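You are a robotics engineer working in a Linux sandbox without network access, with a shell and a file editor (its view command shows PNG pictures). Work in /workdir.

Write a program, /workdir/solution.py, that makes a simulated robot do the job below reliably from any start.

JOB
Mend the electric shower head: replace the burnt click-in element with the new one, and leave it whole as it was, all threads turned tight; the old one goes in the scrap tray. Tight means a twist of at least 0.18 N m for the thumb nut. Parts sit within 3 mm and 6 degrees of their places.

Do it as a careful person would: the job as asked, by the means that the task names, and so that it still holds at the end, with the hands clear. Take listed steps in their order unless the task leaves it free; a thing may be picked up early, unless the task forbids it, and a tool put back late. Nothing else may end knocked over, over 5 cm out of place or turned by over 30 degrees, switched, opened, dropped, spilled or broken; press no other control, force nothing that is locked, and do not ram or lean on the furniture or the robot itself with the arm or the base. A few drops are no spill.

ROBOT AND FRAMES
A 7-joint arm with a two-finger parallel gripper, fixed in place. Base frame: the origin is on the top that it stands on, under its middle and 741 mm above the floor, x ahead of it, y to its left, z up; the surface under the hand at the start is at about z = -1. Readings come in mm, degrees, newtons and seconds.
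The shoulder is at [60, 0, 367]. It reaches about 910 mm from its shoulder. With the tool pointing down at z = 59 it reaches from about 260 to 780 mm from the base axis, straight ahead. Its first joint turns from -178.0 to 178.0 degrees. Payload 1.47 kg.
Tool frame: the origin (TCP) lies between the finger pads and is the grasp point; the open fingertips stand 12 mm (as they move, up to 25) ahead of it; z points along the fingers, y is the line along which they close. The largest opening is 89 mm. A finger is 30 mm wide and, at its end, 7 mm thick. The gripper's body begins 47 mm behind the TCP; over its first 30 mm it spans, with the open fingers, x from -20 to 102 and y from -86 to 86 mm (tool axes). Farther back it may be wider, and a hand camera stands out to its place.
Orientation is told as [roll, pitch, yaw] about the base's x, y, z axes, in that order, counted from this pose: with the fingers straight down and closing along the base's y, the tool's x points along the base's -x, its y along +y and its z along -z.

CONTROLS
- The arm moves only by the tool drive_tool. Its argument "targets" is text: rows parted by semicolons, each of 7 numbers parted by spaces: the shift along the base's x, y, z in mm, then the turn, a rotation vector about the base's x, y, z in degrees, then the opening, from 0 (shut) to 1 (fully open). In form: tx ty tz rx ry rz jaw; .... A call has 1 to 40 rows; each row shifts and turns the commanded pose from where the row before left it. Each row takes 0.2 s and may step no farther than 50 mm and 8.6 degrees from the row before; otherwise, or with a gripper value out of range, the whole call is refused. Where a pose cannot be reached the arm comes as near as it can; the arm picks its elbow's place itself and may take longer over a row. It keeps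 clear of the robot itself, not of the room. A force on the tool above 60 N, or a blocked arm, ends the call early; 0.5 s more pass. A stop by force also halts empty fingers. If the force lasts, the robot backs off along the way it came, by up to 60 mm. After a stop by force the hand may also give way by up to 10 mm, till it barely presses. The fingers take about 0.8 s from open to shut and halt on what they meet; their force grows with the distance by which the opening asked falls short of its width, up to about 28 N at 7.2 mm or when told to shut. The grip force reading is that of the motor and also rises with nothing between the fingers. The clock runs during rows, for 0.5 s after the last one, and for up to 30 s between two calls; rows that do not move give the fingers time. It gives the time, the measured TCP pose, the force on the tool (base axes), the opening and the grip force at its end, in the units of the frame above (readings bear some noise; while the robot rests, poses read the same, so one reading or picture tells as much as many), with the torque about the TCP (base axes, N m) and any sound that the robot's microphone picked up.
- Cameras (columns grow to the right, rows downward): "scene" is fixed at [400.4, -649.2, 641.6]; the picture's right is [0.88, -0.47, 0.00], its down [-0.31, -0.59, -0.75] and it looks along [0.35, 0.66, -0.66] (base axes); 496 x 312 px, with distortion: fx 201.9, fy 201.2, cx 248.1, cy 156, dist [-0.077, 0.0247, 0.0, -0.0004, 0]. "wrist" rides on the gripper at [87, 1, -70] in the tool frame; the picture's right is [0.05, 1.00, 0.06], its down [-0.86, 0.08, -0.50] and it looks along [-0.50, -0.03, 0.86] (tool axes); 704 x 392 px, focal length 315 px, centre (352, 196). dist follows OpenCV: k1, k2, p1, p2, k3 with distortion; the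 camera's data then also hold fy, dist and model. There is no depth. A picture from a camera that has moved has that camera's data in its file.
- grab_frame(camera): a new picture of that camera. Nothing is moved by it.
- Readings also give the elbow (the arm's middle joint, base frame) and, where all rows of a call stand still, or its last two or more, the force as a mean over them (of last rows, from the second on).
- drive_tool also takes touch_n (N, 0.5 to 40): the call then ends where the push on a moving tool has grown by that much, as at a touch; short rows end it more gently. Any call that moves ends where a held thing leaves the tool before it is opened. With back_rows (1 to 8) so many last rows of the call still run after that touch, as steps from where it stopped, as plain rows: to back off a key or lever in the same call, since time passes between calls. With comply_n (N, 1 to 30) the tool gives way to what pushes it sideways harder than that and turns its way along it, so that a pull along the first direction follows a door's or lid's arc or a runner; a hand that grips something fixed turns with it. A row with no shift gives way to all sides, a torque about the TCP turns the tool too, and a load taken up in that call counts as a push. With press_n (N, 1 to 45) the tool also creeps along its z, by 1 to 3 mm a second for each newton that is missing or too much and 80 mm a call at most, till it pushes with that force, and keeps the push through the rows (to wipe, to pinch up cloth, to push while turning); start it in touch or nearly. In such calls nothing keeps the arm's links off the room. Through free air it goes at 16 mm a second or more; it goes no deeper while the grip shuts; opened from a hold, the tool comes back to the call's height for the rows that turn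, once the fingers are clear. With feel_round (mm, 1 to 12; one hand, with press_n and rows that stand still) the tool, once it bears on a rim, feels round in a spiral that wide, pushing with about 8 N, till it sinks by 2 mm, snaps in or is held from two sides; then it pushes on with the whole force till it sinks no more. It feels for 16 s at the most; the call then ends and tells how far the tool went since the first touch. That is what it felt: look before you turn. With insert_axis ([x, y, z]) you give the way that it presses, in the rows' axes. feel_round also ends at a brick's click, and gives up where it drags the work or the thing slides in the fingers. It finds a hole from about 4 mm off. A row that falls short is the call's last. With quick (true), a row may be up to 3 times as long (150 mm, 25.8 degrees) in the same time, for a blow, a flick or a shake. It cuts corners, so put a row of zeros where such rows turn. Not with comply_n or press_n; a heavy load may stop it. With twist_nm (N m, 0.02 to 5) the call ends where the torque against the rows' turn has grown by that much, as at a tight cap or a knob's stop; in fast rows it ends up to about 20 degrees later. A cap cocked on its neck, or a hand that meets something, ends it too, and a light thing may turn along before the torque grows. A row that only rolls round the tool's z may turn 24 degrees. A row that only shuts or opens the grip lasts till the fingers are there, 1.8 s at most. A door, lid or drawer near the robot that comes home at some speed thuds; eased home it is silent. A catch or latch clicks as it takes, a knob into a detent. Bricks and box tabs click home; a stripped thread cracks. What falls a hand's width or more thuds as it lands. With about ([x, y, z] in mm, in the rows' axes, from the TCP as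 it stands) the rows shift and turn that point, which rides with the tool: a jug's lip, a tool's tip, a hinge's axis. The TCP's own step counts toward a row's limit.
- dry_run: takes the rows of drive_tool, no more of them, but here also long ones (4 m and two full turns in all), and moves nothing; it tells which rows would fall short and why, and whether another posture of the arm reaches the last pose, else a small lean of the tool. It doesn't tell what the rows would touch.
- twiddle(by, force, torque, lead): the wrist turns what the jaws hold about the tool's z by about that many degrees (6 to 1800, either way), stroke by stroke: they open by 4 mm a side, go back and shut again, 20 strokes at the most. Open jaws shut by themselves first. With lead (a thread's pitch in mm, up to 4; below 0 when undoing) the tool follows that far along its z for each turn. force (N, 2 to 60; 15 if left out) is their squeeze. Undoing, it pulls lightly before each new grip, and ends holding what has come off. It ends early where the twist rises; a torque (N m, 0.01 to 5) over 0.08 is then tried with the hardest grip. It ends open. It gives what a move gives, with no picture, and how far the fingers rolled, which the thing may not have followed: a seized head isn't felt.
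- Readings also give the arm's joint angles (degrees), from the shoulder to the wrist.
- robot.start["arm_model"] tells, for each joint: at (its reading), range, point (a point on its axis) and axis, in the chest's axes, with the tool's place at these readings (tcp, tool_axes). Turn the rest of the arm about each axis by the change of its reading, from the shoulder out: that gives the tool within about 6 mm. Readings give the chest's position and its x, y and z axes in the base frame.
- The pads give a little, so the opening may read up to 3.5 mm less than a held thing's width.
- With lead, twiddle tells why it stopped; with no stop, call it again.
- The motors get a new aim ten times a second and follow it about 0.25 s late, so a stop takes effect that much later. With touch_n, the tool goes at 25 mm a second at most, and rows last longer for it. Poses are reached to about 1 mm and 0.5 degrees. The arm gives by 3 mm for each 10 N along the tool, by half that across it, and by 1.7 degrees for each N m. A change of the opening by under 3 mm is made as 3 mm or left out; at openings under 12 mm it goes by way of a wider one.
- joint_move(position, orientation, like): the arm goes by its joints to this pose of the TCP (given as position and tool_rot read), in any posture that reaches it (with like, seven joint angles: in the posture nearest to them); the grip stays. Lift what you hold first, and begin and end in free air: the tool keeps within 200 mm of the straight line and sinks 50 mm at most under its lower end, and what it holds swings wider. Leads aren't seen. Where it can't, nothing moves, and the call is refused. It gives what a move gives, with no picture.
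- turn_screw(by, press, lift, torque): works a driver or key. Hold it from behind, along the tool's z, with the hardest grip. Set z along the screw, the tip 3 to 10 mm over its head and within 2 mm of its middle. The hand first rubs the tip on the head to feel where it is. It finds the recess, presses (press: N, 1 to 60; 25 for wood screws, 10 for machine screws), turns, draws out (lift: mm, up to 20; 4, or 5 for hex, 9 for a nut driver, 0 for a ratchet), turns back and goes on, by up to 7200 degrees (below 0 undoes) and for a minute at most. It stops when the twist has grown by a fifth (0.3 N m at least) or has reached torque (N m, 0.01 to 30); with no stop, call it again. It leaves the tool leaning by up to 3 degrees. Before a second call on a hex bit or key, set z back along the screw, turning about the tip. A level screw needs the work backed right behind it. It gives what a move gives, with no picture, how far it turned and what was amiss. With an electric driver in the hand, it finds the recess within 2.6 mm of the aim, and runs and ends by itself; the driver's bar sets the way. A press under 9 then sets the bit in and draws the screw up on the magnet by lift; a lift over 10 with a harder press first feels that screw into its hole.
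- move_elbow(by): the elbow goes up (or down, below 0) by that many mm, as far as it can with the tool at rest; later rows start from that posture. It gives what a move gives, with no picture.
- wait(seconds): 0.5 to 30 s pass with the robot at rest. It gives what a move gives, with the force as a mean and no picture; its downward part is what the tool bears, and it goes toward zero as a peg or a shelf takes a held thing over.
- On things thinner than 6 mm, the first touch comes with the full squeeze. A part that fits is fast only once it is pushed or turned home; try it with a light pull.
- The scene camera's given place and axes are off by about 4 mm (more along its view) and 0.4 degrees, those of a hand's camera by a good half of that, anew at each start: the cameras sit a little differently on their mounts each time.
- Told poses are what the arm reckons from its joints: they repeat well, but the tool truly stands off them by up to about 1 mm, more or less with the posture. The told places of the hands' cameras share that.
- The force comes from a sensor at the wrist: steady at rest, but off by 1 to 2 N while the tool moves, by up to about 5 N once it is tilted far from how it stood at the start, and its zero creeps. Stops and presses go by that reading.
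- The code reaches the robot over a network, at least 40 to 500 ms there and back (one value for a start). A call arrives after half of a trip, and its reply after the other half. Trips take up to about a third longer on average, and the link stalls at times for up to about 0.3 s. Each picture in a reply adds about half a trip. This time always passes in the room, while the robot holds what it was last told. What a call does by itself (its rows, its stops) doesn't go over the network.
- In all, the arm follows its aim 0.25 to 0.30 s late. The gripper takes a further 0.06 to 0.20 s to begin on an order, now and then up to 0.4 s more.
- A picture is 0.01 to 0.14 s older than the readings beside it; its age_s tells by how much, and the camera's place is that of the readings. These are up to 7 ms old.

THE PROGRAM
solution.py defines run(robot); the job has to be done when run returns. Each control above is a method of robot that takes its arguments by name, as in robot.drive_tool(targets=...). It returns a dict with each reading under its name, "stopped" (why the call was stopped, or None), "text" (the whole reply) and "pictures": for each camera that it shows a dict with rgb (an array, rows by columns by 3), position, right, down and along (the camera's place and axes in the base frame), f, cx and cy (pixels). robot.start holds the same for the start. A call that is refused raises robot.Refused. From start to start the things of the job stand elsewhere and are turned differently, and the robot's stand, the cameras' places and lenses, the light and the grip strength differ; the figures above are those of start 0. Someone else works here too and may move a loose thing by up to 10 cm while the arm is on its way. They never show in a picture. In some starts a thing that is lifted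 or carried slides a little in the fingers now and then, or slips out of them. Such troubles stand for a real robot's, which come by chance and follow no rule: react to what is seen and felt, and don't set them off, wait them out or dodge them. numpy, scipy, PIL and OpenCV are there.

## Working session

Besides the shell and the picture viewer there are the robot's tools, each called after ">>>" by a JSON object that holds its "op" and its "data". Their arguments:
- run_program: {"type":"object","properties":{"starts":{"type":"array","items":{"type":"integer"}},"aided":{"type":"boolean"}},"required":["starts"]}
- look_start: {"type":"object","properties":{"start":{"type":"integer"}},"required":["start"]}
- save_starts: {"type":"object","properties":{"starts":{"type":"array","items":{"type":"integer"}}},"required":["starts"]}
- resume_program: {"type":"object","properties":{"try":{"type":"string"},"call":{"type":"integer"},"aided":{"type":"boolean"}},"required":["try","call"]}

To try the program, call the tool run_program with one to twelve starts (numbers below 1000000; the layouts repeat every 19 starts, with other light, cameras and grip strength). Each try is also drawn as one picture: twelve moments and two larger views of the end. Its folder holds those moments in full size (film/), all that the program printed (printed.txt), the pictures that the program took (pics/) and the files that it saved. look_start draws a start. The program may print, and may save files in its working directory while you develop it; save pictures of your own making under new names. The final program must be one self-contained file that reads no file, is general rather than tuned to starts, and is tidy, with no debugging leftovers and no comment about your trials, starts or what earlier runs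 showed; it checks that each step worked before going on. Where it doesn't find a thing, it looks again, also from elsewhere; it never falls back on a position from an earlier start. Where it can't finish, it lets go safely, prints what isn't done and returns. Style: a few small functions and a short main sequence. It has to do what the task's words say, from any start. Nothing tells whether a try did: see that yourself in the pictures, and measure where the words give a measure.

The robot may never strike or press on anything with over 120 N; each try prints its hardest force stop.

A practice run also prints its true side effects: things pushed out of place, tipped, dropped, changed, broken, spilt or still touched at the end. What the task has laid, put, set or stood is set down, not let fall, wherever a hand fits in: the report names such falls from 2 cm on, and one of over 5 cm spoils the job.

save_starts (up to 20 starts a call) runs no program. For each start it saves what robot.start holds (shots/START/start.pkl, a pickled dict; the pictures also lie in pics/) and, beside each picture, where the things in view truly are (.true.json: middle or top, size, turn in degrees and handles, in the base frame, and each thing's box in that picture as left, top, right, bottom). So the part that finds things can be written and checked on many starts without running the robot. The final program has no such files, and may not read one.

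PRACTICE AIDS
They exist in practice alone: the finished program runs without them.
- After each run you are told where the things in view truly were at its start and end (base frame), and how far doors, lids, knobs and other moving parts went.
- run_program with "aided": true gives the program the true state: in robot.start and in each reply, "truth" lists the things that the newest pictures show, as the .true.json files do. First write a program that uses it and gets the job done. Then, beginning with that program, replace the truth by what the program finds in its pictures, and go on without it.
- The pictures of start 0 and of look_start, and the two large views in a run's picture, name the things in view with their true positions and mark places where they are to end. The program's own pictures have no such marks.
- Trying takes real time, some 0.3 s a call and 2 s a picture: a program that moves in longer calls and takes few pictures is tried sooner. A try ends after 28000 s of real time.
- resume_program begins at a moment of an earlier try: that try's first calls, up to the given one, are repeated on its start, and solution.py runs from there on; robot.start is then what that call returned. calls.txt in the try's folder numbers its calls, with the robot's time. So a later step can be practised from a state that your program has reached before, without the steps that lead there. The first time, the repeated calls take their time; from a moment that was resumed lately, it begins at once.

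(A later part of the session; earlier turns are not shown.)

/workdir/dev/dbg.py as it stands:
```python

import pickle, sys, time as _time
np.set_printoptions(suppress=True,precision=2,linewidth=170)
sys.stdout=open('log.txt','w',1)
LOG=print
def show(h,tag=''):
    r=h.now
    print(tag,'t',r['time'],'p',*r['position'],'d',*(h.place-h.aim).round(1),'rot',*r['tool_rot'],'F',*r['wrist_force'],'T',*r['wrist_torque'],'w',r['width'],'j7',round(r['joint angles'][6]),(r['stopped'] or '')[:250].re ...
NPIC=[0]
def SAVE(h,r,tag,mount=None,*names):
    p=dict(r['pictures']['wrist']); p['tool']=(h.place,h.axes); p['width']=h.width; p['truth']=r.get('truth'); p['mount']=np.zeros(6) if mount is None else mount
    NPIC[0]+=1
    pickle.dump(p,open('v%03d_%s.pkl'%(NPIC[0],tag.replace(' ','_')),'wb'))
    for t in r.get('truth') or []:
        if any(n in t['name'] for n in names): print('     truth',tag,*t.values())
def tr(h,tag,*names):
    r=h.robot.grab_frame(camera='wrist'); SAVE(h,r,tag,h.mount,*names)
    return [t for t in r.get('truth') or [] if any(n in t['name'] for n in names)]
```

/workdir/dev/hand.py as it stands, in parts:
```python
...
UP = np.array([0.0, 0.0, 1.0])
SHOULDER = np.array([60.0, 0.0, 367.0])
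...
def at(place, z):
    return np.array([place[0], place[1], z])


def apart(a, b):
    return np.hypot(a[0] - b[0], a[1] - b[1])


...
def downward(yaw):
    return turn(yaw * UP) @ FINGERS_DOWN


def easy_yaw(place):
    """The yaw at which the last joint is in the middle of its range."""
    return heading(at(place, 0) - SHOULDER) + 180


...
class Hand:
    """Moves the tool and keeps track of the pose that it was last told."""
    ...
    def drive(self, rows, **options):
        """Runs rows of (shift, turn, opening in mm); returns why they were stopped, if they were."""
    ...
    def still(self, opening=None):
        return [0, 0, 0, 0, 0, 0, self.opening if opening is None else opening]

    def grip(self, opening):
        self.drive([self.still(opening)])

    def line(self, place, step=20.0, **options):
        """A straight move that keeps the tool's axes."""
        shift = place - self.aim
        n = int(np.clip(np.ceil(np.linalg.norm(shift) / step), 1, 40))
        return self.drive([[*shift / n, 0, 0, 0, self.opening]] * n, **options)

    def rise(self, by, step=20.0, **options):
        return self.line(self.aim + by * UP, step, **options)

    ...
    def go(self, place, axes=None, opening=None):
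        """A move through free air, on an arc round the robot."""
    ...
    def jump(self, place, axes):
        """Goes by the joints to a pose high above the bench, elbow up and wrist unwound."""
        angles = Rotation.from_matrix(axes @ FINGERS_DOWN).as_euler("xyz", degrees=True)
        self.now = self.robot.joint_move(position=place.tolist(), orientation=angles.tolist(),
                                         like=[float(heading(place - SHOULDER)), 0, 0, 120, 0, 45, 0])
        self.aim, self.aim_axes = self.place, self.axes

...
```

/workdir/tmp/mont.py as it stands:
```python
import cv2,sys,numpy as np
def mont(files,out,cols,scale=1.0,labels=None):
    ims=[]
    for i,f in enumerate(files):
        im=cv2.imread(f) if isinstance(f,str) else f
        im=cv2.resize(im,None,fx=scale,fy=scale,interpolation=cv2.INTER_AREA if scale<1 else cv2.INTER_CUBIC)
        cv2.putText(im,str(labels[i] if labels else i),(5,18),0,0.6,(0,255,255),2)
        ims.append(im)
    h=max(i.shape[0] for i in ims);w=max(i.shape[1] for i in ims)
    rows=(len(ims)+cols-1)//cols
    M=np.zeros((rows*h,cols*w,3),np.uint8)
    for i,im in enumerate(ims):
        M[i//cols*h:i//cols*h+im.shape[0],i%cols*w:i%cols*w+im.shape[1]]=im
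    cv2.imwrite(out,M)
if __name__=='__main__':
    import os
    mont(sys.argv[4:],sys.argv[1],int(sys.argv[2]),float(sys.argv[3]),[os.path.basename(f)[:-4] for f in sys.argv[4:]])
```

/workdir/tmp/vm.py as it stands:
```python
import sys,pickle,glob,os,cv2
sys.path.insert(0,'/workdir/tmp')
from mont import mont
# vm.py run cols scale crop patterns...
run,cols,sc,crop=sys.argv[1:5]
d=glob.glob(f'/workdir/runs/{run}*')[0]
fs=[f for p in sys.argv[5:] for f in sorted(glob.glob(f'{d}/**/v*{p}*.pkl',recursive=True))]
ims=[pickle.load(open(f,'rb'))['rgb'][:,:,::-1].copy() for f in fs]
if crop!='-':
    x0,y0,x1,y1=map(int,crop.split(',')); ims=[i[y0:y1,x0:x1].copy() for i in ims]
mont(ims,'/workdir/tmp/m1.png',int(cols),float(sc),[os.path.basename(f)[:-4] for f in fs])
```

```bash
cd /workdir && cut -c1-175 runs/022*/log.txt | sed 's/; the commanded.*//'; grep -o 'one [a-z]*$' runs/022*/log.txt
```

```text
===== -90
grip t 766.8 p 600.6 79.7 29.5 d 0.6 0.2 0.9 rot 0.0 0.2 -171.7 F -0.2 -0.2 0.0 T 0.01 -0.03 0.01 w 24.4 j7 7  
--- 3.5 0
down t 775.9 p 479.1 124.7 141.7 d 0.9 -0.5 -0.0 rot 0.1 -0.1 -31.4 F 0.0 0.1 1.0 T 0.0 -0.02 0.01 w 24.4 j7 -120 stopped in row 4: TOUCH's line, as far along as the tool got 
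feel t 786.9 p 485.3 126.3 129.2 d 0.0 0.0 0.0 rot -0.2 0.1 -31.4 F -0.2 0.1 0.5 T 0.01 0.0 0.01 w 24.4 j7 -118 stopped in row 2: it sank and bears again, or is held from two 
--- 0 2
down t 791.2 p 474.6 127.0 136.3 d 0.2 0.4 -0.0 rot -0.2 0.1 -31.3 F -0.3 0.0 0.6 T -0.01 -0.03 0.0 w 24.4 j7 -119 stopped in row 5: TOUCH's line, as far along as the tool got
feel t 799.3 p 475.0 124.7 133.4 d 0.0 0.0 0.0 rot -0.4 0.1 -31.4 F 0.2 -0.1 0.0 T 0.02 -0.03 0.0 w 24.4 j7 -119 stopped in row 2: it sank and bears again, or is held from two
--- 0 0
down t 802.8 p 475.1 125.0 133.5 d 0.3 0.4 -0.0 rot -0.4 0.1 -31.4 F -0.3 0.2 0.0 T 0.0 -0.05 0.01 w 24.4 j7 -119 stopped in row 7: TOUCH's line, as far along as the tool got 
feel t 820.0 p 474.9 125.4 133.3 d 0.0 0.0 0.0 rot -0.5 -0.2 -32.2 F -1.9 0.5 7.3 T -0.02 -0.06 0.0 w 24.4 j7 -118  
     truth nut_in thumb nut [659.0, 109.0, 10.0] [25.0, 25.0, 20.0] -38.0 0 [-1.0, 20.0]
     truth nut_in thumb nut [599.0, 149.0, 10.0] [25.0, 25.0, 20.0] 80.0 0 [-1.0, 20.0]
     truth nut_in thumb nut [475.0, 125.0, 114.0] [25.0, 25.0, 20.0] 163.0 1 [103.0, 124.0]
stroke t 824.2 p 474.7 125.1 132.6 d 0.0 0.0 0.0 rot -0.4 0.1 63.2 F 0.8 2.9 2.0 T -0.01 -0.01 0.02 w 24.4 j7 131  
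pull t 825.0 p 474.7 125.1 132.6 d 0.0 0.0 -2.0 rot -0.4 0.1 63.3 F 2.7 3.6 -2.2 T 0.0 -0.02 -0.01 w 24.4 j7 131  
back t 829.9 p 474.6 125.1 130.9 d -0.1 0.0 -1.7 rot -0.5 0.0 -32.3 F 1.3 2.3 -0.2 T 0.04 -0.06 0.03 w 24.8 j7 -118  
stroke t 832.6 p 474.5 124.7 130.2 d -0.2 -0.4 -1.7 rot -0.4 -0.1 63.3 F 0.7 2.6 -0.3 T 0.0 -0.03 0.02 w 24.8 j7 130  
back t 836.8 p 474.4 125.2 130.1 d -0.3 0.1 -1.8 rot -0.3 -0.2 -32.3 F 1.1 2.1 -0.3 T 0.08 -0.07 0.03 w 25.2 j7 -119  
stroke t 839.6 p 474.4 124.5 129.3 d -0.3 -0.6 -1.8 rot -0.4 0.1 63.5 F 2.1 2.3 -0.1 T 0.04 0.05 0.02 w 25.2 j7 130  
back t 844.1 p 474.3 125.4 128.9 d -0.4 0.3 -2.2 rot -0.3 -0.3 -32.4 F 0.9 2.3 -0.2 T 0.03 -0.05 0.02 w 25.2 j7 -117  
stroke t 846.9 p 474.1 124.5 128.2 d -0.6 -0.6 -2.2 rot -0.5 0.0 63.4 F 0.0 0.3 0.0 T -0.01 -0.03 0.02 w 25.2 j7 130  
back t 851.2 p 474.4 125.2 128.4 d -0.3 0.1 -2.0 rot -0.3 -0.2 -32.6 F 1.6 2.1 -0.4 T 0.01 -0.07 0.02 w 24.8 j7 -118  
stroke t 854.4 p 474.3 124.7 127.8 d -0.4 -0.4 -1.9 rot -0.2 0.0 63.2 F 1.7 2.3 1.1 T 0.15 0.27 0.02 w 24.8 j7 129  
back t 858.8 p 474.8 124.9 127.5 d 0.1 -0.2 -2.2 rot -0.5 0.1 -32.3 F 2.0 1.5 1.7 T 0.01 -0.02 0.01 w 25.2 j7 -118  
stroke t 861.7 p 474.5 125.2 126.5 d -0.2 0.1 -2.4 rot -0.6 0.1 63.4 F 0.7 2.3 1.8 T -0.03 -0.05 0.02 w 25.2 j7 129  
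back t 865.8 p 474.5 125.2 126.0 d -0.2 0.1 -2.9 rot -0.4 0.0 -32.4 F 2.6 2.2 -0.3 T -0.02 -0.01 0.01 w 25.2 j7 -117  
stroke t 869.4 p 474.2 124.5 125.1 d -0.5 -0.6 -3.1 rot -0.6 0.0 63.5 F 1.0 2.3 1.4 T -0.01 0.01 0.0 w 25.2 j7 130  
back t 873.7 p 474.4 125.4 124.7 d -0.3 0.3 -3.5 rot -0.4 -0.2 -32.4 F 1.2 2.2 -0.1 T 0.03 -0.02 0.02 w 24.8 j7 -117  
stroke t 875.7 p 475.2 124.9 124.3 d 0.0 0.0 0.0 rot -1.0 0.2 -165.1 F -0.2 0.9 -0.2 T 0.04 -0.04 0.02 w 25.2 j7 4 stopped in row 7: the torque grew by the amount asked; the c
back t 878.4 p 474.9 124.9 124.7 d -0.3 0.0 0.4 rot -0.8 0.2 -105.2 F -0.9 0.3 0.9 T -0.01 -0.05 0.02 w 25.2 j7 -51  
tight 0.20 t 885.0 p 474.7 124.8 124.5 d -0.5 -0.1 0.2 rot -0.7 0.2 -165.1 F -0.3 0.3 -0.3 T -0.01 -0.03 0.01 w 25.2 j7 4  
back t 888.2 p 474.9 124.7 124.7 d -0.3 -0.2 0.4 rot -0.9 0.1 -105.3 F -2.3 0.6 1.2 T 0.02 -0.07 0.01 w 24.8 j7 -52  
tight 0.30 t 894.4 p 474.5 124.5 124.7 d 0.0 0.0 0.0 rot -0.7 0.1 -150.5 F -0.6 0.7 -0.2 T -0.04 -0.03 -0.05 w 24.8 j7 -10 stopped in row 25: the torque grew by the amount ask
     truth nut_done thumb nut [659.0, 109.0, 10.0] [25.0, 25.0, 20.0] -38.0 0 [-1.0, 20.0]
     truth nut_done thumb nut [599.0, 149.0, 10.0] [25.0, 25.0, 20.0] 80.0 0 [-1.0, 20.0]
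     truth nut_done thumb nut [475.0, 124.0, 108.0] [25.0, 25.0, 20.0] -126.0 0 [98.0, 118.0]
===== 30
grip t 903.0 p 659.4 109.6 29.0 d -0.1 0.1 0.4 rot 0.0 0.0 -169.5 F -0.4 0.1 -0.4 T -0.01 -0.05 0.01 w 25.2 j7 4  
--- 0 0
down t 911.3 p 518.1 276.1 144.6 d 0.4 0.5 -0.0 rot 0.1 0.0 -17.2 F 0.7 1.3 0.8 T 0.01 -0.04 0.0 w 25.2 j7 -113 stopped in row 3: TOUCH's line, as far along as the tool got 
     truth nut_in thumb nut [518.0, 275.0, 125.0] [25.0, 25.0, 20.0] 114.0 0 [115.0, 136.0]
     truth nut_in thumb nut [599.0, 149.0, 10.0] [25.0, 25.0, 20.0] 80.0 0 [-1.0, 20.0]
     truth nut_in thumb nut [475.0, 124.0, 108.0] [25.0, 25.0, 20.0] -127.0 0 [98.0, 118.0]
stroke t 915.6 p 522.5 274.7 142.8 d 0.0 0.0 0.0 rot -0.3 -0.2 101.7 F -0.2 1.4 0.9 T 0.01 -0.09 -0.01 w 25.2 j7 105 stopped in row 11: the torque grew by the amount asked; th
back t 918.7 p 522.3 275.2 144.3 d -0.2 0.5 1.5 rot -0.2 0.1 162.1 F -0.1 1.4 2.2 T 0.02 -0.06 0.01 w 26.0 j7 50  
tight 0.20 t 925.2 p 522.3 273.6 144.0 d -0.2 -1.1 1.2 rot -0.3 0.2 102.1 F 0.3 -1.5 2.9 T -0.09 -0.03 0.02 w 26.0 j7 105  
back t 928.2 p 522.5 275.3 144.3 d 0.0 0.6 1.5 rot -0.3 0.1 162.1 F -0.5 1.0 2.0 T 0.02 -0.07 0.01 w 25.6 j7 50  
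tight 0.30 t 934.8 p 522.5 274.6 144.0 d 0.0 -0.1 1.2 rot -0.3 0.1 101.8 F 0.4 0.1 2.4 T -0.03 -0.07 0.01 w 25.6 j7 105  
back t 937.5 p 522.4 275.2 144.6 d -0.1 0.5 1.8 rot -0.4 0.2 162.2 F -0.3 1.2 2.4 T -0.01 -0.04 0.01 w 26.4 j7 50  
tight 0.45 t 944.1 p 522.2 274.6 143.8 d -0.3 -0.1 1.0 rot -0.5 0.1 101.7 F 1.0 -0.9 2.6 T -0.05 -0.07 0.03 w 26.0 j7 105  
     truth nut_done thumb nut [526.0, 263.0, 121.0] [25.0, 25.0, 20.0] 75.0 5 [109.0, 133.0]
     truth nut_done thumb nut [599.0, 149.0, 10.0] [25.0, 25.0, 20.0] 80.0 0 [-1.0, 20.0]
     truth nut_done thumb nut [475.0, 124.0, 108.0] [25.0, 25.0, 20.0] -138.0 0 [98.0, 118.0]
===== 150
grip t 953.9 p 599.0 148.9 28.6 d -0.5 -0.6 -0.0 rot 0.0 0.2 -164.2 F -0.4 0.1 -0.2 T -0.03 -0.04 0.01 w 25.2 j7 1  
--- 1.5 0
down t 963.1 p 367.7 236.5 134.8 d -0.6 -0.2 -0.0 rot 0.2 0.0 -10.4 F -0.7 0.1 0.2 T -0.03 -0.06 0.01 w 25.2 j7 -126 stopped in row 7: TOUCH's line, as far along as the tool g
     truth nut_in thumb nut [526.0, 263.0, 121.0] [25.0, 25.0, 20.0] 75.0 5 [109.0, 133.0]
     truth nut_in thumb nut [368.0, 236.0, 116.0] [25.0, 25.0, 20.0] -126.0 0 [106.0, 126.0]
     truth nut_in thumb nut [475.0, 124.0, 108.0] [25.0, 25.0, 20.0] -138.0 0 [98.0, 118.0]
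stroke t 966.4 p 367.0 237.2 131.9 d 0.0 0.0 0.0 rot 0.2 -0.1 85.4 F -4.1 1.1 3.1 T -0.01 -0.02 0.02 w 24.8 j7 132  
pull t 967.1 p 367.0 237.2 131.9 d 0.0 0.0 -2.0 rot 0.2 -0.1 85.3 F -2.2 2.6 -2.3 T 0.03 -0.08 -0.01 w 24.8 j7 132  
back t 972.5 p 367.8 236.9 131.1 d 0.8 -0.3 -0.8 rot 0.1 -0.1 -10.2 F -0.2 1.2 -0.4 T -0.05 -0.03 0.02 w 24.4 j7 -125  
stroke t 975.6 p 367.0 237.7 130.2 d 0.0 0.5 -1.0 rot 0.3 -0.3 85.3 F -1.9 3.6 -0.3 T -0.02 -0.07 0.01 w 24.4 j7 132  
back t 980.0 p 367.8 236.8 130.2 d 0.8 -0.4 -1.0 rot 0.2 0.0 -10.5 F -0.4 1.4 -0.3 T -0.02 -0.06 0.02 w 24.4 j7 -124  
stroke t 983.1 p 367.0 237.9 129.1 d 0.0 0.7 -1.3 rot -0.2 0.0 85.4 F -3.3 3.8 -0.2 T 0.03 -0.05 0.02 w 24.4 j7 133  
back t 987.9 p 367.8 236.8 128.7 d 0.8 -0.4 -1.7 rot 0.4 -0.2 -10.4 F -0.2 2.0 -0.3 T -0.04 -0.04 0.02 w 25.2 j7 -124  
stroke t 991.1 p 367.1 237.9 128.1 d 0.1 0.7 -1.6 rot 0.5 -0.1 85.7 F -2.6 3.0 -0.4 T 0.09 0.22 0.02 w 24.8 j7 132  
back t 995.4 p 368.0 236.7 128.2 d 1.0 -0.5 -1.5 rot 0.2 -0.1 -10.4 F 0.4 0.7 -0.3 T -0.05 -0.01 0.01 w 25.2 j7 -123  
stroke t 999.1 p 367.1 238.3 127.4 d 0.1 1.1 -1.6 rot 0.5 -0.2 85.6 F 0.2 3.1 -0.4 T 0.1 0.25 0.04 w 25.2 j7 132  
back t 1003.2 p 368.0 236.7 127.3 d 1.0 -0.5 -1.7 rot 0.4 -0.1 -10.2 F -0.2 1.0 0.1 T 0.0 -0.01 0.03 w 25.2 j7 -123  
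stroke t 1006.2 p 367.1 238.1 126.6 d 0.1 0.9 -1.6 rot 0.6 0.0 85.6 F -3.2 3.6 2.6 T 0.1 0.15 0.04 w 25.2 j7 132  
back t 1011.0 p 367.8 236.9 126.3 d 0.8 -0.3 -1.9 rot -0.1 -0.1 -10.2 F -0.7 1.5 0.8 T 0.0 -0.02 0.04 w 24.8 j7 -122  
stroke t 1013.8 p 367.1 238.1 125.5 d 0.1 0.9 -2.0 rot -0.2 -0.2 85.7 F -2.7 2.1 1.8 T 0.16 -0.19 0.01 w 24.8 j7 132  
back t 1018.1 p 367.6 236.8 124.6 d 0.6 -0.4 -2.9 rot 0.0 -0.1 -10.6 F -1.4 1.9 -0.2 T -0.06 -0.01 0.02 w 24.4 j7 -121  
stroke t 1020.9 p 367.0 237.8 124.0 d 0.0 0.6 -2.7 rot 0.0 -0.2 85.4 F -1.8 3.0 -0.3 T -0.04 -0.02 0.02 w 24.4 j7 132  
back t 1025.3 p 367.5 236.8 123.9 d 0.5 -0.4 -2.8 rot 0.2 -0.1 -10.6 F -0.5 0.7 0.7 T -0.03 -0.02 0.03 w 24.8 j7 -121  
stroke t 1026.8 p 367.0 236.2 123.7 d 0.0 0.0 0.0 rot 0.2 0.1 -85.6 F -0.6 0.4 -0.2 T 0.0 0.01 0.0 w 24.8 j7 -50 stopped in row 5: the torque grew by the amount asked; the com
back t 1029.6 p 367.2 236.7 123.9 d 0.2 0.5 0.2 rot 0.3 0.1 -25.5 F 0.6 1.7 0.1 T -0.05 -0.03 0.01 w 25.2 j7 -107  
tight 0.20 t 1035.2 p 367.0 236.7 123.8 d 0.0 0.0 0.0 rot 0.2 0.0 -61.3 F -0.8 0.8 -0.3 T -0.03 -0.03 -0.04 w 24.8 j7 -73 stopped in row 20: the torque grew by the amount aske
back t 1038.0 p 366.9 237.1 124.1 d -0.1 0.4 0.3 rot 0.2 -0.1 -1.0 F -0.5 0.9 0.0 T -0.01 -0.05 0.04 w 24.8 j7 -130  
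tight 0.30 t 1038.9 p 366.9 237.1 124.1 d 0.0 0.0 0.0 rot 0.2 -0.1 -1.5 F -0.7 0.6 -0.1 T -0.04 -0.07 -0.04 w 24.8 j7 -130 stopped in row 2: the torque grew by the amount aske
back t 1041.7 p 367.2 237.2 124.1 d 0.3 0.1 0.0 rot 0.4 -0.2 58.5 F 0.1 -0.5 0.2 T -0.02 -0.04 0.05 w 24.8 j7 -175  
tight 0.45 t 1042.7 p 367.2 237.1 124.1 d 0.0 0.0 0.0 rot 0.3 -0.2 57.5 F -0.5 0.5 -0.4 T -0.06 -0.07 -0.01 w 24.8 j7 -174 stopped in row 3: the torque grew by the amount aske
back t 1044.5 p 366.0 237.6 123.7 d 0.0 0.0 0.0 rot 0.1 0.3 86.1 F -0.2 0.3 -0.7 T -0.05 -0.01 0.01 w 36.4 j7 -175  
tight 0.70 t 1048.8 p 368.2 238.0 124.1 d 0.0 0.0 0.0 rot -0.1 0.0 62.2 F -0.3 0.1 0.1 T -0.08 -0.01 -0.01 w 24.4 j7 -152 stopped in row 13: the torque grew by the amount aske
back t 1050.2 p 367.7 238.0 123.7 d 0.0 0.0 0.0 rot 0.0 -0.2 86.1 F -0.3 0.2 -0.3 T -0.03 -0.03 0.01 w 36.4 j7 -175  
tight 1.00 t 1058.4 p 369.4 237.4 123.8 d 1.7 -0.6 0.1 rot -0.3 -0.3 27.0 F 2.6 -0.9 -0.2 T -0.04 -0.08 0.51 w 24.8 j7 -116  
     truth nut_done thumb nut [536.0, 256.0, 122.0] [25.0, 25.0, 20.0] 72.0 6 [110.0, 134.0]
     truth nut_done thumb nut [367.0, 237.0, 108.0] [25.0, 25.0, 20.0] 170.0 0 [97.0, 118.0]
     truth nut_done thumb nut [475.0, 124.0, 108.0] [25.0, 25.0, 20.0] -144.0 0 [98.0, 118.0]
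one 
one 
one 
one 
one 
one 
one 
one 
one 
one 
```

```bash
cd /workdir && python3 tmp/vm.py 022 3 0.9 - nut_in nut_done
```

```text
(no output)
```

View /workdir/tmp/m1.png

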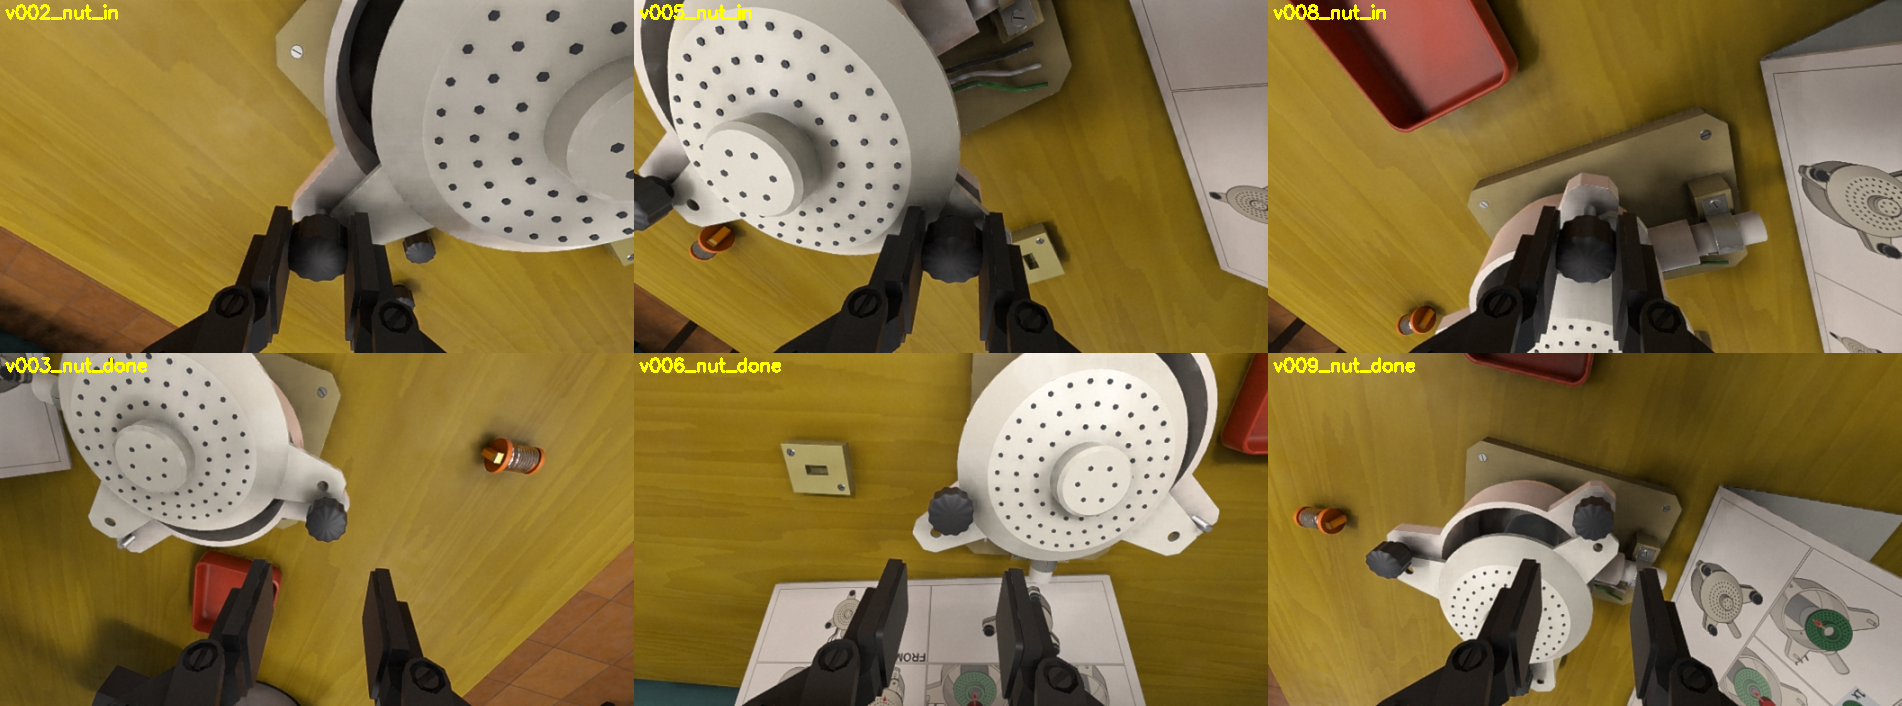

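View /workdir/runs/022_start0/film.png

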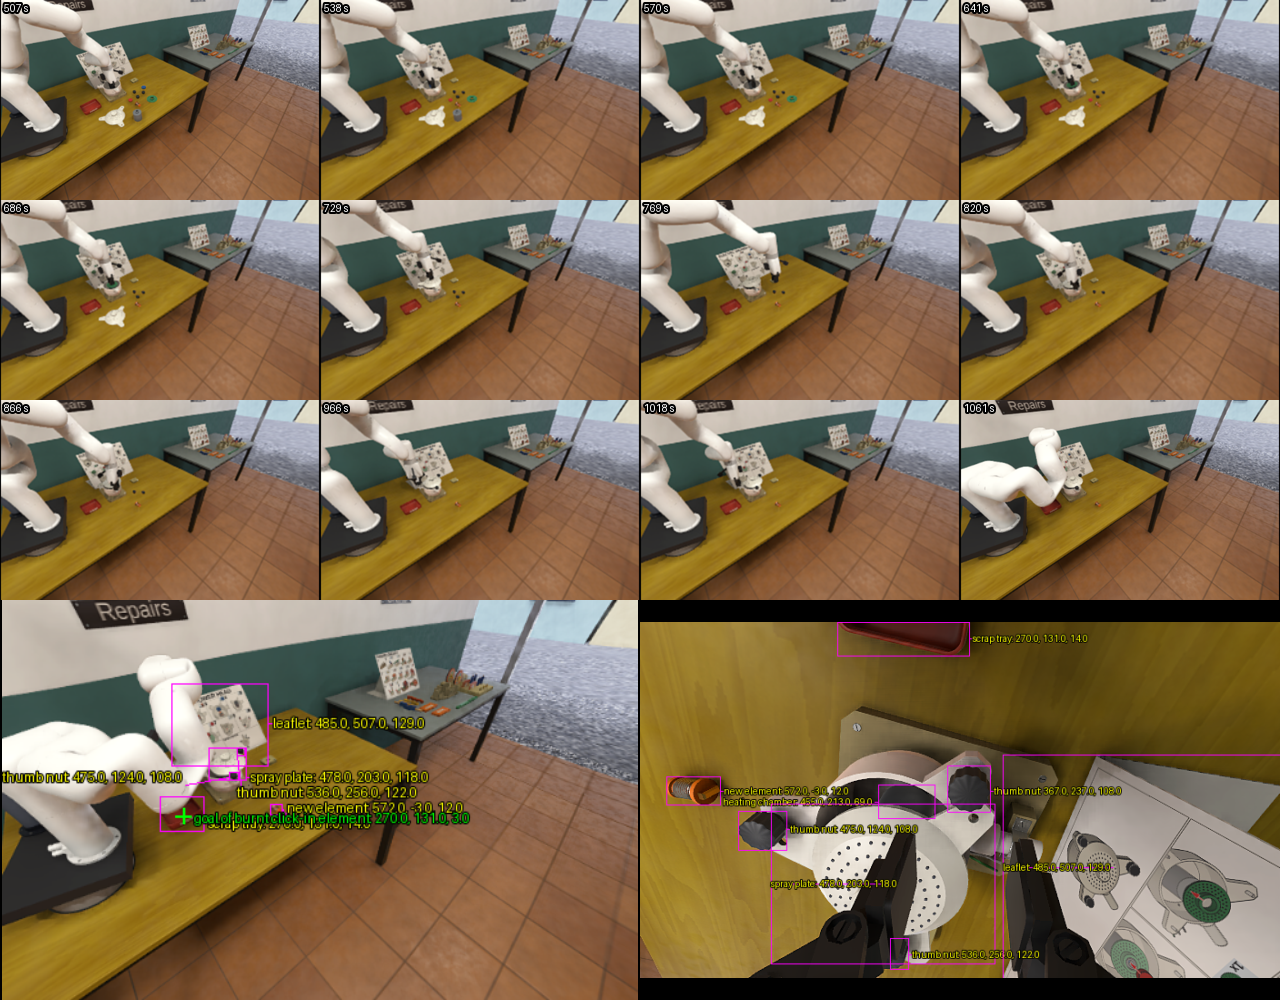

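```bash
cd /workdir && ls runs/022*/pics | head; ls runs/022*/film; sed -n '425,440p' runs/022*/calls.txt; sed -n '425,440p' runs/021*/calls.txt
```

```text
494_wrist.json
494_wrist.png
495_wrist.json
495_wrist.png
500_wrist.json
500_wrist.png
516_wrist.json
516_wrist.png
541_wrist.json
541_wrist.png
00_507s.png
01_538s.png
02_570s.png
03_641s.png
04_686s.png
05_729s.png
06_769s.png
07_820s.png
08_866s.png
09_966s.png
10_1018s.png
11_1061s.png
425 732.7 s drive_tool
426 736.0 s drive_tool
427 753.2 s drive_tool
428 753.2 s grab_frame
429 754.0 s drive_tool
430 754.8 s drive_tool
431 755.5 s drive_tool
432 756.9 s drive_tool
433 757.0 s grab_frame
434 758.4 s drive_tool
435 759.7 s drive_tool
436 759.7 s grab_frame
437 759.8 s grab_frame
438 761.6 s drive_tool
439 763.7 s drive_tool
440 765.6 s drive_tool
425 730.3 s drive_tool
426 732.6 s drive_tool
427 737.2 s drive_tool
428 737.2 s grab_frame
429 739.0 s drive_tool
430 739.8 s drive_tool
431 740.5 s drive_tool
432 744.3 s drive_tool
433 744.4 s grab_frame
434 745.6 s drive_tool
435 746.7 s drive_tool
436 746.8 s grab_frame
```

```bash
cd /workdir && cat > dev/e3.py <<'EOF'
def run(robot):
    h=Hand(robot)
    N=[t for t in robot.start['truth'] if t['name']=='thumb nut']
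    N.sort(key=lambda t:apart(t['centre'],SHOULDER))
    S=at(N[1]['centre'],N[1]['foot_top_z'][1]); print(N[1]); ey=easy_yaw(S)
    def ny(tag): print(tag,[(t['yaw'],t['foot_top_z']) for t in robot.grab_frame(camera='wrist')['truth'] if t['name']=='thumb nut' and apart(t['centre'],S)<10])
    h.jump(at(S,330),downward(ey)); h.go(S+40*UP,downward(ey),40); h.line(S+9*UP,5); h.grip(0); show(h,'grip')
    for i in range(6): h.drive([[0,0,0,0,0,1.5,0]]); show(h,'undo')
    ny('undone 9')
    h.drive([[0,0,0,0,0,12,0]]*9); show(h,'undo'); ny('undone 117')
    for i in range(12): 
        s=h.drive([[0,0,0,0,0,-3,0]]*4,twist_nm=0.12); show(h,'do')
        if s: break
    ny('snug')
    for i in range(14): h.drive([[0,0,0,0,0,-1,0]]); show(h,'tighten')
    ny('tight')
    for i in range(8): h.drive([[0,0,0,0,0,-2,0]]*2); show(h,'over')
    ny('over')
    h.grip(40); h.rise(60); ny('end')
EOF
cat dev/hand.py dev/view.py dev/head.py dev/dbg.py dev/e3.py > solution.py
```

```text
(no output)
```

>>> {"op": "run_program", "data": {"starts": [0,2], "aided": true}}

```text
start 0: the program ran to its end; ended at 53 s after 54 calls; force stops 0; side effects: none; picture: runs/023_start0/film.png
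truly, at the start (base frame, mm): spray plate middle [458.0, 193.0, 113.0], turned 14.0 degrees; new element middle [572.0, -3.0, 12.0], turned -66.0 degrees; thumb nut middle [475.0, 124.0, 108.0], turned 142.0 degrees; thumb nut middle [518.0, 274.0, 108.0], turned 14.0 degrees; thumb nut middle [367.0, 237.0, 108.0], turned -135.0 degrees; scrap tray top [270.0, 131.0, 3.0], turned 17.0 degrees; leaflet middle [485.0, 507.0, 129.0], turned 20.0 degrees; scrap tray middle [270.0, 131.0, 14.0], turned 17.0 degrees
truly, at the end (base frame, mm): spray plate middle [458.0, 193.0, 113.0], turned 14.0 degrees; new element middle [572.0, -3.0, 12.0], turned -66.0 degrees; thumb nut middle [475.0, 124.0, 108.0], turned 69.0 degrees; thumb nut middle [518.0, 274.0, 108.0], turned 14.0 degrees; thumb nut middle [367.0, 237.0, 108.0], turned -135.0 degrees; scrap tray top [270.0, 131.0, 3.0], turned 17.0 degrees; scrap tray middle [270.0, 131.0, 14.0], turned 17.0 degrees; leaflet middle [485.0, 507.0, 129.0], turned 20.0 degrees

start 2: the program ran to its end; ended at 57 s after 54 calls; force stops 0; side effects: none; picture: runs/023_start2/film.png
truly, at the start (base frame, mm): spray plate middle [426.0, 252.0, 115.0], turned 9.0 degrees; new element middle [604.0, 306.0, 6.0], turned 29.0 degrees; thumb nut middle [438.0, 175.0, 112.0], turned -84.0 degrees; thumb nut middle [499.0, 336.0, 111.0], turned -31.0 degrees; thumb nut middle [329.0, 308.0, 110.0], turned 9.0 degrees; scrap tray top [266.0, 329.0, -4.0], turned -2.0 degrees; leaflet middle [362.0, 584.0, 128.0], turned 2.0 degrees; scrap tray middle [266.0, 329.0, 7.0], turned -2.0 degrees
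truly, at the end (base frame, mm): spray plate middle [426.0, 252.0, 115.0], turned 9.0 degrees; new element middle [604.0, 306.0, 6.0], turned 29.0 degrees; thumb nut middle [438.0, 175.0, 111.0], turned -156.0 degrees; thumb nut middle [499.0, 336.0, 111.0], turned -31.0 degrees; thumb nut middle [329.0, 308.0, 110.0], turned 9.0 degrees; scrap tray top [266.0, 329.0, -4.0], turned -2.0 degrees; scrap tray middle [266.0, 329.0, 7.0], turned -2.0 degrees; leaflet middle [362.0, 584.0, 128.0], turned 2.0 degrees
```

```bash
cd /workdir && for d in runs/023*; do awk '$2=="t"{print $1,$7,$15,"F",$17,$18,$19,"Tz",$23,"w",$25,$28,$30,$31,$33,$NF} $2!="t"{print}' $d/log.txt > tmp/$(basename $d).txt; done; paste tmp/023_start0.txt tmp/023_start2.txt | column -t -s$'\t' | cut -c1-260 | tail -n +2 | sed 's/   */  | /'; head -qn1 tmp/023*.txt
```

```text
{'name': 'thumb nut', 'centre': [475.0, 124.0, 108.0], 'size': [25.0, 25.0, 20.0], 'yaw': 142.0, 'tilt': 0, 'foot_top_z': [98.0, 118.0]}
{'name': 'thumb nut', 'centre': [438.0, 175.0, 112.0], 'size': [28.0, 28.0, 23.0], 'yaw': -84.0, 'tilt': 0, 'foot_top_z': [100.0, 123.0]}bash: column: command not found
```

```bash
cd /workdir && paste -d'|' tmp/023_start0.txt tmp/023_start2.txt | tail -n +2
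```

```text
grip 127.8 -163.3 F -0.7 2.4 0.5 Tz 0.02 w 25.2     0|grip 132.0 -155.2 F 0.7 -1.4 0.8 Tz -0.01 w 27.2     -1
undo 127.8 -161.9 F -1.0 2.8 0.3 Tz -0.02 w 25.2     -2|undo 132.0 -153.6 F 0.5 -0.6 0.5 Tz 0.01 w 27.2     -2
undo 127.8 -160.3 F -0.8 2.7 0.4 Tz -0.02 w 25.2     -3|undo 132.0 -152.2 F 0.1 -0.1 0.3 Tz -0.01 w 27.2     -4
undo 127.8 -158.7 F -1.8 2.2 2.8 Tz -0.02 w 25.2     -4|undo 132.0 -150.5 F 0.0 0.2 0.2 Tz 0.0 w 27.2     -5
undo 127.8 -157.3 F -1.9 2.5 2.8 Tz -0.02 w 25.2     -6|undo 132.0 -148.8 F 0.0 0.4 0.2 Tz -0.01 w 27.2     -7
undo 127.8 -155.7 F -2.0 2.6 2.7 Tz -0.02 w 25.2     -7|undo 132.0 -147.4 F 0.1 0.4 0.3 Tz -0.01 w 27.2     -8
undo 127.8 -154.4 F -2.1 2.5 2.8 Tz -0.02 w 25.2     -9|undo 132.0 -145.9 F -0.3 -0.1 0.3 Tz 0.0 w 27.2     -10
undone 9 [(151.0, [98.0, 118.0])]|undone 9 [(-74.0, [100.0, 123.0])]
undo 128.1 -46.6 F -1.8 3.0 2.4 Tz -0.01 w 25.2     -110|undo 132.4 -37.8 F 2.3 1.3 2.4 Tz -0.02 w 27.2     -112
undone 117 [(-102.0, [98.0, 118.0])]|undone 117 [(34.0, [101.0, 123.0])]
do 128.1 -58.2 F -1.6 2.8 2.5 Tz 0.01 w 25.2     -99|do 132.4 -49.7 F 2.6 1.3 2.4 Tz 0.01 w 27.2     -100
do 128.1 -70.1 F -1.8 2.9 2.4 Tz 0.02 w 25.2     -88|do 132.4 -61.8 F 2.7 1.5 2.2 Tz 0.01 w 27.2     -89
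do 128.0 -82.2 F -1.9 2.5 2.5 Tz 0.02 w 25.2     -76|do 132.3 -74.0 F 2.2 1.6 1.9 Tz 0.01 w 27.2     -77
do 128.0 -94.0 F -1.9 2.6 2.7 Tz 0.02 w 25.2     -65|do 132.3 -85.7 F 0.8 0.5 3.6 Tz 0.01 w 27.2     -66
do 128.0 -106.4 F -1.9 2.2 2.8 Tz 0.01 w 25.2     -54|do 132.2 -98.0 F 1.1 0.6 3.6 Tz 0.01 w 27.2     -54
do 127.9 -118.0 F -2.1 2.3 2.7 Tz 0.02 w 25.2     -43|do 132.2 -109.8 F 1.0 0.5 3.5 Tz 0.02 w 27.2     -43
do 127.9 -130.1 F -2.2 2.2 2.8 Tz 0.02 w 25.2     -31|do 132.2 -121.9 F 0.8 0.7 3.7 Tz 0.02 w 27.2     -32
do 127.9 -141.9 F -1.8 2.2 2.7 Tz 0.02 w 25.2     -20|do 132.2 -134.1 F 0.8 1.0 3.7 Tz 0.02 w 27.2     -20
do 127.8 -154.0 F -2.0 2.3 2.8 Tz 0.02 w 25.2     -9|do 132.2 -145.9 F 0.7 1.0 0.4 Tz -0.01 w 27.2     -9
do 127.8 -166.1 F -0.7 2.5 0.4 Tz 0.02 w 25.2     3|do 132.1 -158.0 F 0.5 0.1 0.1 Tz 0.01 w 27.2     3
do 127.7 -178.4 F -0.9 2.7 0.3 Tz 0.01 w 25.2     15|do 132.1 -170.1 F 0.3 0.1 0.3 Tz 0.0 w 27.2     14
do 127.7 170.0 F -1.0 2.6 0.4 Tz 0.02 w 25.2     26|do 132.1 178.0 F 0.2 0.2 0.2 Tz 0.0 w 27.2     26
snug [(115.0, [98.0, 118.0])]|snug [(-110.0, [100.0, 123.0])]
tighten 127.7 168.9 F -0.9 2.8 0.4 Tz 0.02 w 25.2     27|tighten 132.1 177.0 F 0.4 0.1 0.0 Tz 0.01 w 27.2     27
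tighten 127.7 168.0 F -0.9 2.8 0.3 Tz 0.01 w 25.2     28|tighten 132.0 176.0 F 0.4 0.0 0.1 Tz 0.01 w 27.2     28
tighten 127.7 167.0 F -1.0 2.9 0.3 Tz 0.02 w 25.2     28|tighten 132.0 175.0 F 0.3 0.2 0.1 Tz 0.01 w 27.2     29
tighten 127.7 165.9 F -0.9 3.0 0.2 Tz 0.02 w 25.2     30|tighten 132.0 174.0 F 0.1 0.1 0.3 Tz 0.01 w 27.2     30
tighten 127.7 165.0 F -1.0 2.9 0.3 Tz 0.01 w 25.2     30|tighten 132.0 173.0 F 0.1 0.3 0.2 Tz 0.0 w 27.2     31
tighten 127.7 163.9 F -0.9 2.9 0.2 Tz 0.01 w 25.2     31|tighten 132.0 172.1 F 0.4 0.3 0.0 Tz 0.02 w 27.2     32
tighten 127.7 163.1 F -0.8 2.8 0.3 Tz 0.01 w 25.2     32|tighten 132.0 171.0 F 0.2 0.3 0.0 Tz 0.01 w 27.2     33
tighten 127.7 162.0 F -0.7 2.8 0.2 Tz 0.02 w 25.2     33|tighten 132.0 170.1 F 0.1 0.2 0.0 Tz 0.01 w 27.2     34
tighten 127.7 160.8 F -0.9 2.8 0.2 Tz 0.01 w 25.2     34|tighten 132.0 169.1 F 0.1 0.4 -0.1 Tz 0.0 w 27.2     34
tighten 127.7 160.0 F -0.9 2.8 0.2 Tz 0.02 w 25.2     35|tighten 132.0 168.1 F 0.2 0.3 0.0 Tz 0.02 w 27.2     35
tighten 127.7 159.1 F -0.9 2.8 0.2 Tz 0.02 w 25.2     36|tighten 132.0 167.1 F 0.2 0.3 0.1 Tz 0.0 w 27.2     36
tighten 127.7 157.9 F -0.8 2.7 0.3 Tz 0.01 w 25.2     37|tighten 132.0 166.1 F 0.4 0.1 0.2 Tz 0.02 w 27.2     37
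tighten 127.7 157.0 F -1.0 2.8 0.3 Tz 0.02 w 25.2     38|tighten 132.0 165.1 F 0.4 0.1 0.2 Tz 0.0 w 27.2     38
tighten 127.7 155.8 F -0.8 2.7 0.2 Tz 0.01 w 25.2     39|tighten 132.0 164.1 F 0.5 0.0 0.2 Tz 0.02 w 27.2     39
tight [(101.0, [98.0, 118.0])]|tight [(-124.0, [100.0, 123.0])]
over 127.7 152.1 F -1.0 2.9 0.2 Tz 0.02 w 25.2     42|over 132.0 160.2 F 0.6 -0.1 0.1 Tz 0.01 w 27.2     43
over 127.6 148.1 F -1.0 2.9 0.1 Tz 0.02 w 25.2     46|over 132.0 155.9 F 0.0 0.5 0.2 Tz -0.01 w 27.2     47
over 127.6 143.9 F -0.7 2.9 0.1 Tz 0.02 w 25.2     50|over 132.0 151.9 F 0.3 0.4 0.1 Tz 0.01 w 27.2     51
over 127.6 140.0 F -0.8 2.8 0.0 Tz 0.02 w 25.2     54|over 132.0 148.0 F 0.4 0.0 0.0 Tz 0.0 w 27.2     55
over 127.6 135.9 F -0.9 3.0 0.0 Tz 0.02 w 25.2     58|over 132.0 144.1 F 0.2 0.2 0.0 Tz 0.01 w 27.2     58
over 127.6 131.9 F -0.9 2.9 0.2 Tz 0.01 w 25.2     61|over 132.0 140.0 F 0.2 0.7 -0.1 Tz 0.01 w 27.2     62
over 127.6 128.0 F -0.8 2.9 0.0 Tz 0.02 w 25.2     65|over 132.0 136.1 F 0.4 0.2 0.0 Tz 0.0 w 27.2     66
over 127.6 123.8 F -1.1 3.1 0.0 Tz 0.01 w 25.2     69|over 132.0 132.2 F 0.5 0.0 0.1 Tz 0.01 w 27.2     70
over [(69.0, [97.0, 118.0])]|over [(-156.0, [100.0, 123.0])]
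end [(69.0, [97.0, 118.0])]|end [(-156.0, [100.0, 123.0])]
```

```bash
cd /workdir && cat > dev/e3.py <<'EOF'
def run(robot):
    h=Hand(robot)
    N=[t for t in robot.start['truth'] if t['name']=='thumb nut']
    N.sort(key=lambda t:apart(t['centre'],SHOULDER))
    S=at(N[1]['centre'],N[1]['foot_top_z'][1]); print(N[1]); ey=easy_yaw(S)
    def ny(tag): print(tag,[(t['yaw'],t['foot_top_z']) for t in robot.grab_frame(camera='wrist')['truth'] if t['name']=='thumb nut' and apart(t['centre'],S)<10])
    h.jump(at(S,330),downward(ey)); h.go(S+40*UP,downward(ey+120),40); h.line(S+9*UP,5); h.grip(0); show(h,'grip')
    for i in range(5): 
        s=h.drive([[0,0,0,0,0,-5,0]]*36,twist_nm=0.12); show(h,'do'); ny('')
        if s: break
        h.drive([h.still(36)]+[[0,0,0,0,0,20,36]]*9+[h.still(0)])
    for i in range(14): h.drive([[0,0,0,0,0,-1,0]]); show(h,'tighten')
    ny('tight')
    for i in range(8): h.drive([[0,0,0,0,0,-2,0]]*2); show(h,'over')
    ny('over')
    h.grip(40); h.rise(60); ny('end')
EOF
cat dev/hand.py dev/view.py dev/head.py dev/dbg.py dev/e3.py > solution.py
```

```text
(no output)
```

>>> {"op": "run_program", "data": {"starts": [0,2], "aided": true}}

```text
start 0: the program ran to its end; ended at 39 s after 34 calls; force stops 0; side effects: none; picture: runs/024_start0/film.png
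truly, at the start (base frame, mm): spray plate middle [458.0, 193.0, 113.0], turned 14.0 degrees; new element middle [572.0, -3.0, 12.0], turned -66.0 degrees; thumb nut middle [475.0, 124.0, 108.0], turned 142.0 degrees; thumb nut middle [518.0, 274.0, 108.0], turned 14.0 degrees; thumb nut middle [367.0, 237.0, 108.0], turned -135.0 degrees; scrap tray top [270.0, 131.0, 3.0], turned 17.0 degrees; leaflet middle [485.0, 507.0, 129.0], turned 20.0 degrees; scrap tray middle [270.0, 131.0, 14.0], turned 17.0 degrees
truly, at the end (base frame, mm): spray plate middle [458.0, 193.0, 112.0], turned 14.0 degrees; new element middle [572.0, -3.0, 12.0], turned -66.0 degrees; thumb nut middle [475.0, 124.0, 108.0], turned -24.0 degrees; thumb nut middle [518.0, 274.0, 108.0], turned 14.0 degrees; thumb nut middle [367.0, 237.0, 108.0], turned -135.0 degrees; scrap tray top [270.0, 131.0, 3.0], turned 17.0 degrees; scrap tray middle [270.0, 131.0, 14.0], turned 17.0 degrees; leaflet middle [485.0, 507.0, 129.0], turned 20.0 degrees

start 2: the program ran to its end; ended at 74 s after 43 calls; force stops 0; side effects: none; picture: runs/024_start2/film.png
truly, at the start (base frame, mm): spray plate middle [426.0, 252.0, 115.0], turned 9.0 degrees; new element middle [604.0, 306.0, 6.0], turned 29.0 degrees; thumb nut middle [438.0, 175.0, 112.0], turned -84.0 degrees; thumb nut middle [499.0, 336.0, 111.0], turned -31.0 degrees; thumb nut middle [329.0, 308.0, 110.0], turned 9.0 degrees; scrap tray top [266.0, 329.0, -4.0], turned -2.0 degrees; leaflet middle [362.0, 584.0, 128.0], turned 2.0 degrees; scrap tray middle [266.0, 329.0, 7.0], turned -2.0 degrees
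truly, at the end (base frame, mm): spray plate middle [426.0, 252.0, 115.0], turned 9.0 degrees; new element middle [604.0, 306.0, 6.0], turned 29.0 degrees; thumb nut middle [438.0, 175.0, 110.0], turned -8.0 degrees; thumb nut middle [329.0, 308.0, 110.0], turned 9.0 degrees; scrap tray top [266.0, 329.0, -4.0], turned -2.0 degrees; scrap tray middle [266.0, 329.0, 7.0], turned -2.0 degrees; leaflet middle [362.0, 584.0, 128.0], turned 2.0 degrees
```

```bash
cd /workdir && for d in runs/024*; do awk '$2=="t"{print $1,$7,$15,"F",$17,$18,$19,"Tz",$23,"w",$25,$28,$30,$31,$33,$NF} $2!="t"{print}' $d/log.txt > tmp/$(basename $d).txt; done; paste -d'|' tmp/024_start0.txt tmp/024_start2.txt | tail -n +2
```

```text
grip 126.4 -43.5 F 1.3 1.4 0.1 Tz 0.0 w 25.2     -120|grip 130.8 -35.0 F 1.2 1.8 0.7 Tz 0.02 w 28.0     -120
do 126.0 -175.8 F -0.6 0.6 0.2 Tz -0.13 w 25.2 stopped row 28: torque one|do 130.2 145.0 F 3.9 3.2 0.1 Tz 0.01 w 28.0     51
 [(10.0, [97.0, 118.0])]| [(96.0, [100.0, 122.0])]
tighten 126.0 -176.5 F -0.6 0.7 0.8 Tz 0.05 w 25.2     6|do 131.1 144.8 F 3.2 2.6 0.0 Tz 0.01 w 28.0     51
tighten 125.9 -177.4 F -0.1 1.2 0.0 Tz 0.1 w 25.2     7| [(-84.0, [99.0, 122.0])]
tighten 125.9 -178.4 F 0.9 -0.3 0.0 Tz 0.15 w 25.2     8|do 131.1 144.8 F 0.2 0.3 0.3 Tz -0.01 w 28.0     51
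tighten 125.8 -179.3 F -0.2 -0.3 0.4 Tz -0.04 w 25.2     8| [(95.0, [99.0, 121.0])]
tighten 125.8 179.8 F -0.2 1.2 0.2 Tz 0.17 w 25.2     9|do 131.1 -121.9 F 0.9 0.6 0.4 Tz -0.13 w 28.0 stopped row 19: torque one
tighten 125.8 178.8 F 0.5 -0.6 -0.2 Tz 0.16 w 25.2     10| [(8.0, [98.0, 121.0])]
tighten 125.7 177.8 F -0.6 0.7 0.4 Tz 0.01 w 25.2     11|tighten 131.1 -122.5 F 1.0 -0.1 0.3 Tz 0.05 w 28.0     -36
tighten 125.7 177.0 F -0.7 0.6 0.5 Tz 0.05 w 25.2     12|tighten 131.1 -123.5 F 0.3 -0.4 0.9 Tz 0.15 w 28.0     -35
tighten 125.7 175.8 F -0.4 -0.5 0.1 Tz 0.11 w 25.2     13|tighten 131.1 -124.4 F 0.3 0.5 0.0 Tz 0.12 w 28.0     -34
tighten 125.6 174.9 F 0.5 -0.2 0.1 Tz 0.26 w 25.2     14|tighten 131.1 -125.5 F 0.3 0.3 -0.1 Tz 0.17 w 28.0     -33
tighten 125.6 173.8 F -0.5 -0.3 0.5 Tz 0.08 w 25.2     15|tighten 131.1 -126.3 F 0.6 -0.3 0.1 Tz 0.13 w 28.0     -32
tighten 125.6 173.0 F -0.4 -0.1 0.3 Tz 0.01 w 25.2     16|tighten 131.1 -127.4 F 0.3 -0.2 0.2 Tz 0.2 w 28.0     -31
tighten 125.6 171.9 F 0.4 -1.3 0.1 Tz 0.17 w 25.2     17|tighten 130.8 -128.4 F 0.3 -0.2 0.0 Tz 0.25 w 28.0     -30
tighten 125.6 171.1 F 1.7 -0.8 0.0 Tz 0.14 w 25.2     18|tighten 130.8 -129.3 F 0.5 0.1 0.0 Tz 0.15 w 28.0     -29
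tight [(-2.0, [97.0, 118.0])]|tighten 130.8 -130.3 F 0.4 0.0 0.1 Tz 0.25 w 28.0     -28
over 125.6 167.1 F -1.2 0.1 1.1 Tz 0.12 w 24.8     21|tighten 130.8 -131.2 F 0.2 0.3 -0.1 Tz 0.27 w 28.0     -28
over 125.6 162.6 F 0.9 0.9 0.2 Tz 0.21 w 24.8     26|tighten 130.8 -132.5 F 0.1 0.3 -0.1 Tz 0.29 w 28.0     -26
over 125.6 159.2 F -2.1 1.0 0.0 Tz 0.28 w 24.8     29|tighten 130.8 -133.2 F 0.1 0.4 -0.2 Tz 0.29 w 28.0     -26
over 125.6 155.3 F 0.0 1.2 0.0 Tz 0.44 w 24.8     32|tighten 130.7 -134.5 F 0.5 -0.1 -0.1 Tz 0.16 w 28.0     -25
over 125.6 151.4 F -0.5 1.2 0.1 Tz 0.27 w 24.4     36|tighten 130.7 -135.1 F 0.0 0.3 0.3 Tz 0.3 w 28.0     -24
over 125.7 147.6 F -0.3 2.6 0.1 Tz 0.42 w 24.4     39|tight [(-3.0, [98.0, 121.0])]
over 125.7 143.6 F -0.4 3.3 0.1 Tz 0.62 w 24.4     43|over 130.7 -139.0 F 1.1 -0.2 -0.2 Tz 0.28 w 28.0     -20
over 125.7 139.7 F -0.7 4.2 0.1 Tz 0.52 w 24.4     47|over 130.7 -143.4 F 0.9 0.2 -0.2 Tz 0.29 w 28.0     -16
over [(-24.0, [97.0, 118.0])]|over 130.6 -147.5 F 0.3 0.0 0.1 Tz 0.23 w 27.7     -12
end [(-24.0, [97.0, 118.0])]|over 130.6 -151.3 F 0.7 0.2 -0.1 Tz 0.22 w 27.7     -8
|over 130.6 -155.4 F 0.7 -0.3 -0.1 Tz 0.16 w 28.0     -4
|over 130.6 -159.3 F 0.5 -0.2 0.0 Tz 0.22 w 28.0     -1
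|over 130.6 -163.3 F 0.3 -0.2 0.2 Tz 0.25 w 27.7     3
|over 130.5 -167.3 F 0.9 0.6 -0.1 Tz 0.38 w 27.7     7
|over [(-8.0, [98.0, 121.0])]
|end [(-8.0, [98.0, 121.0])]
```

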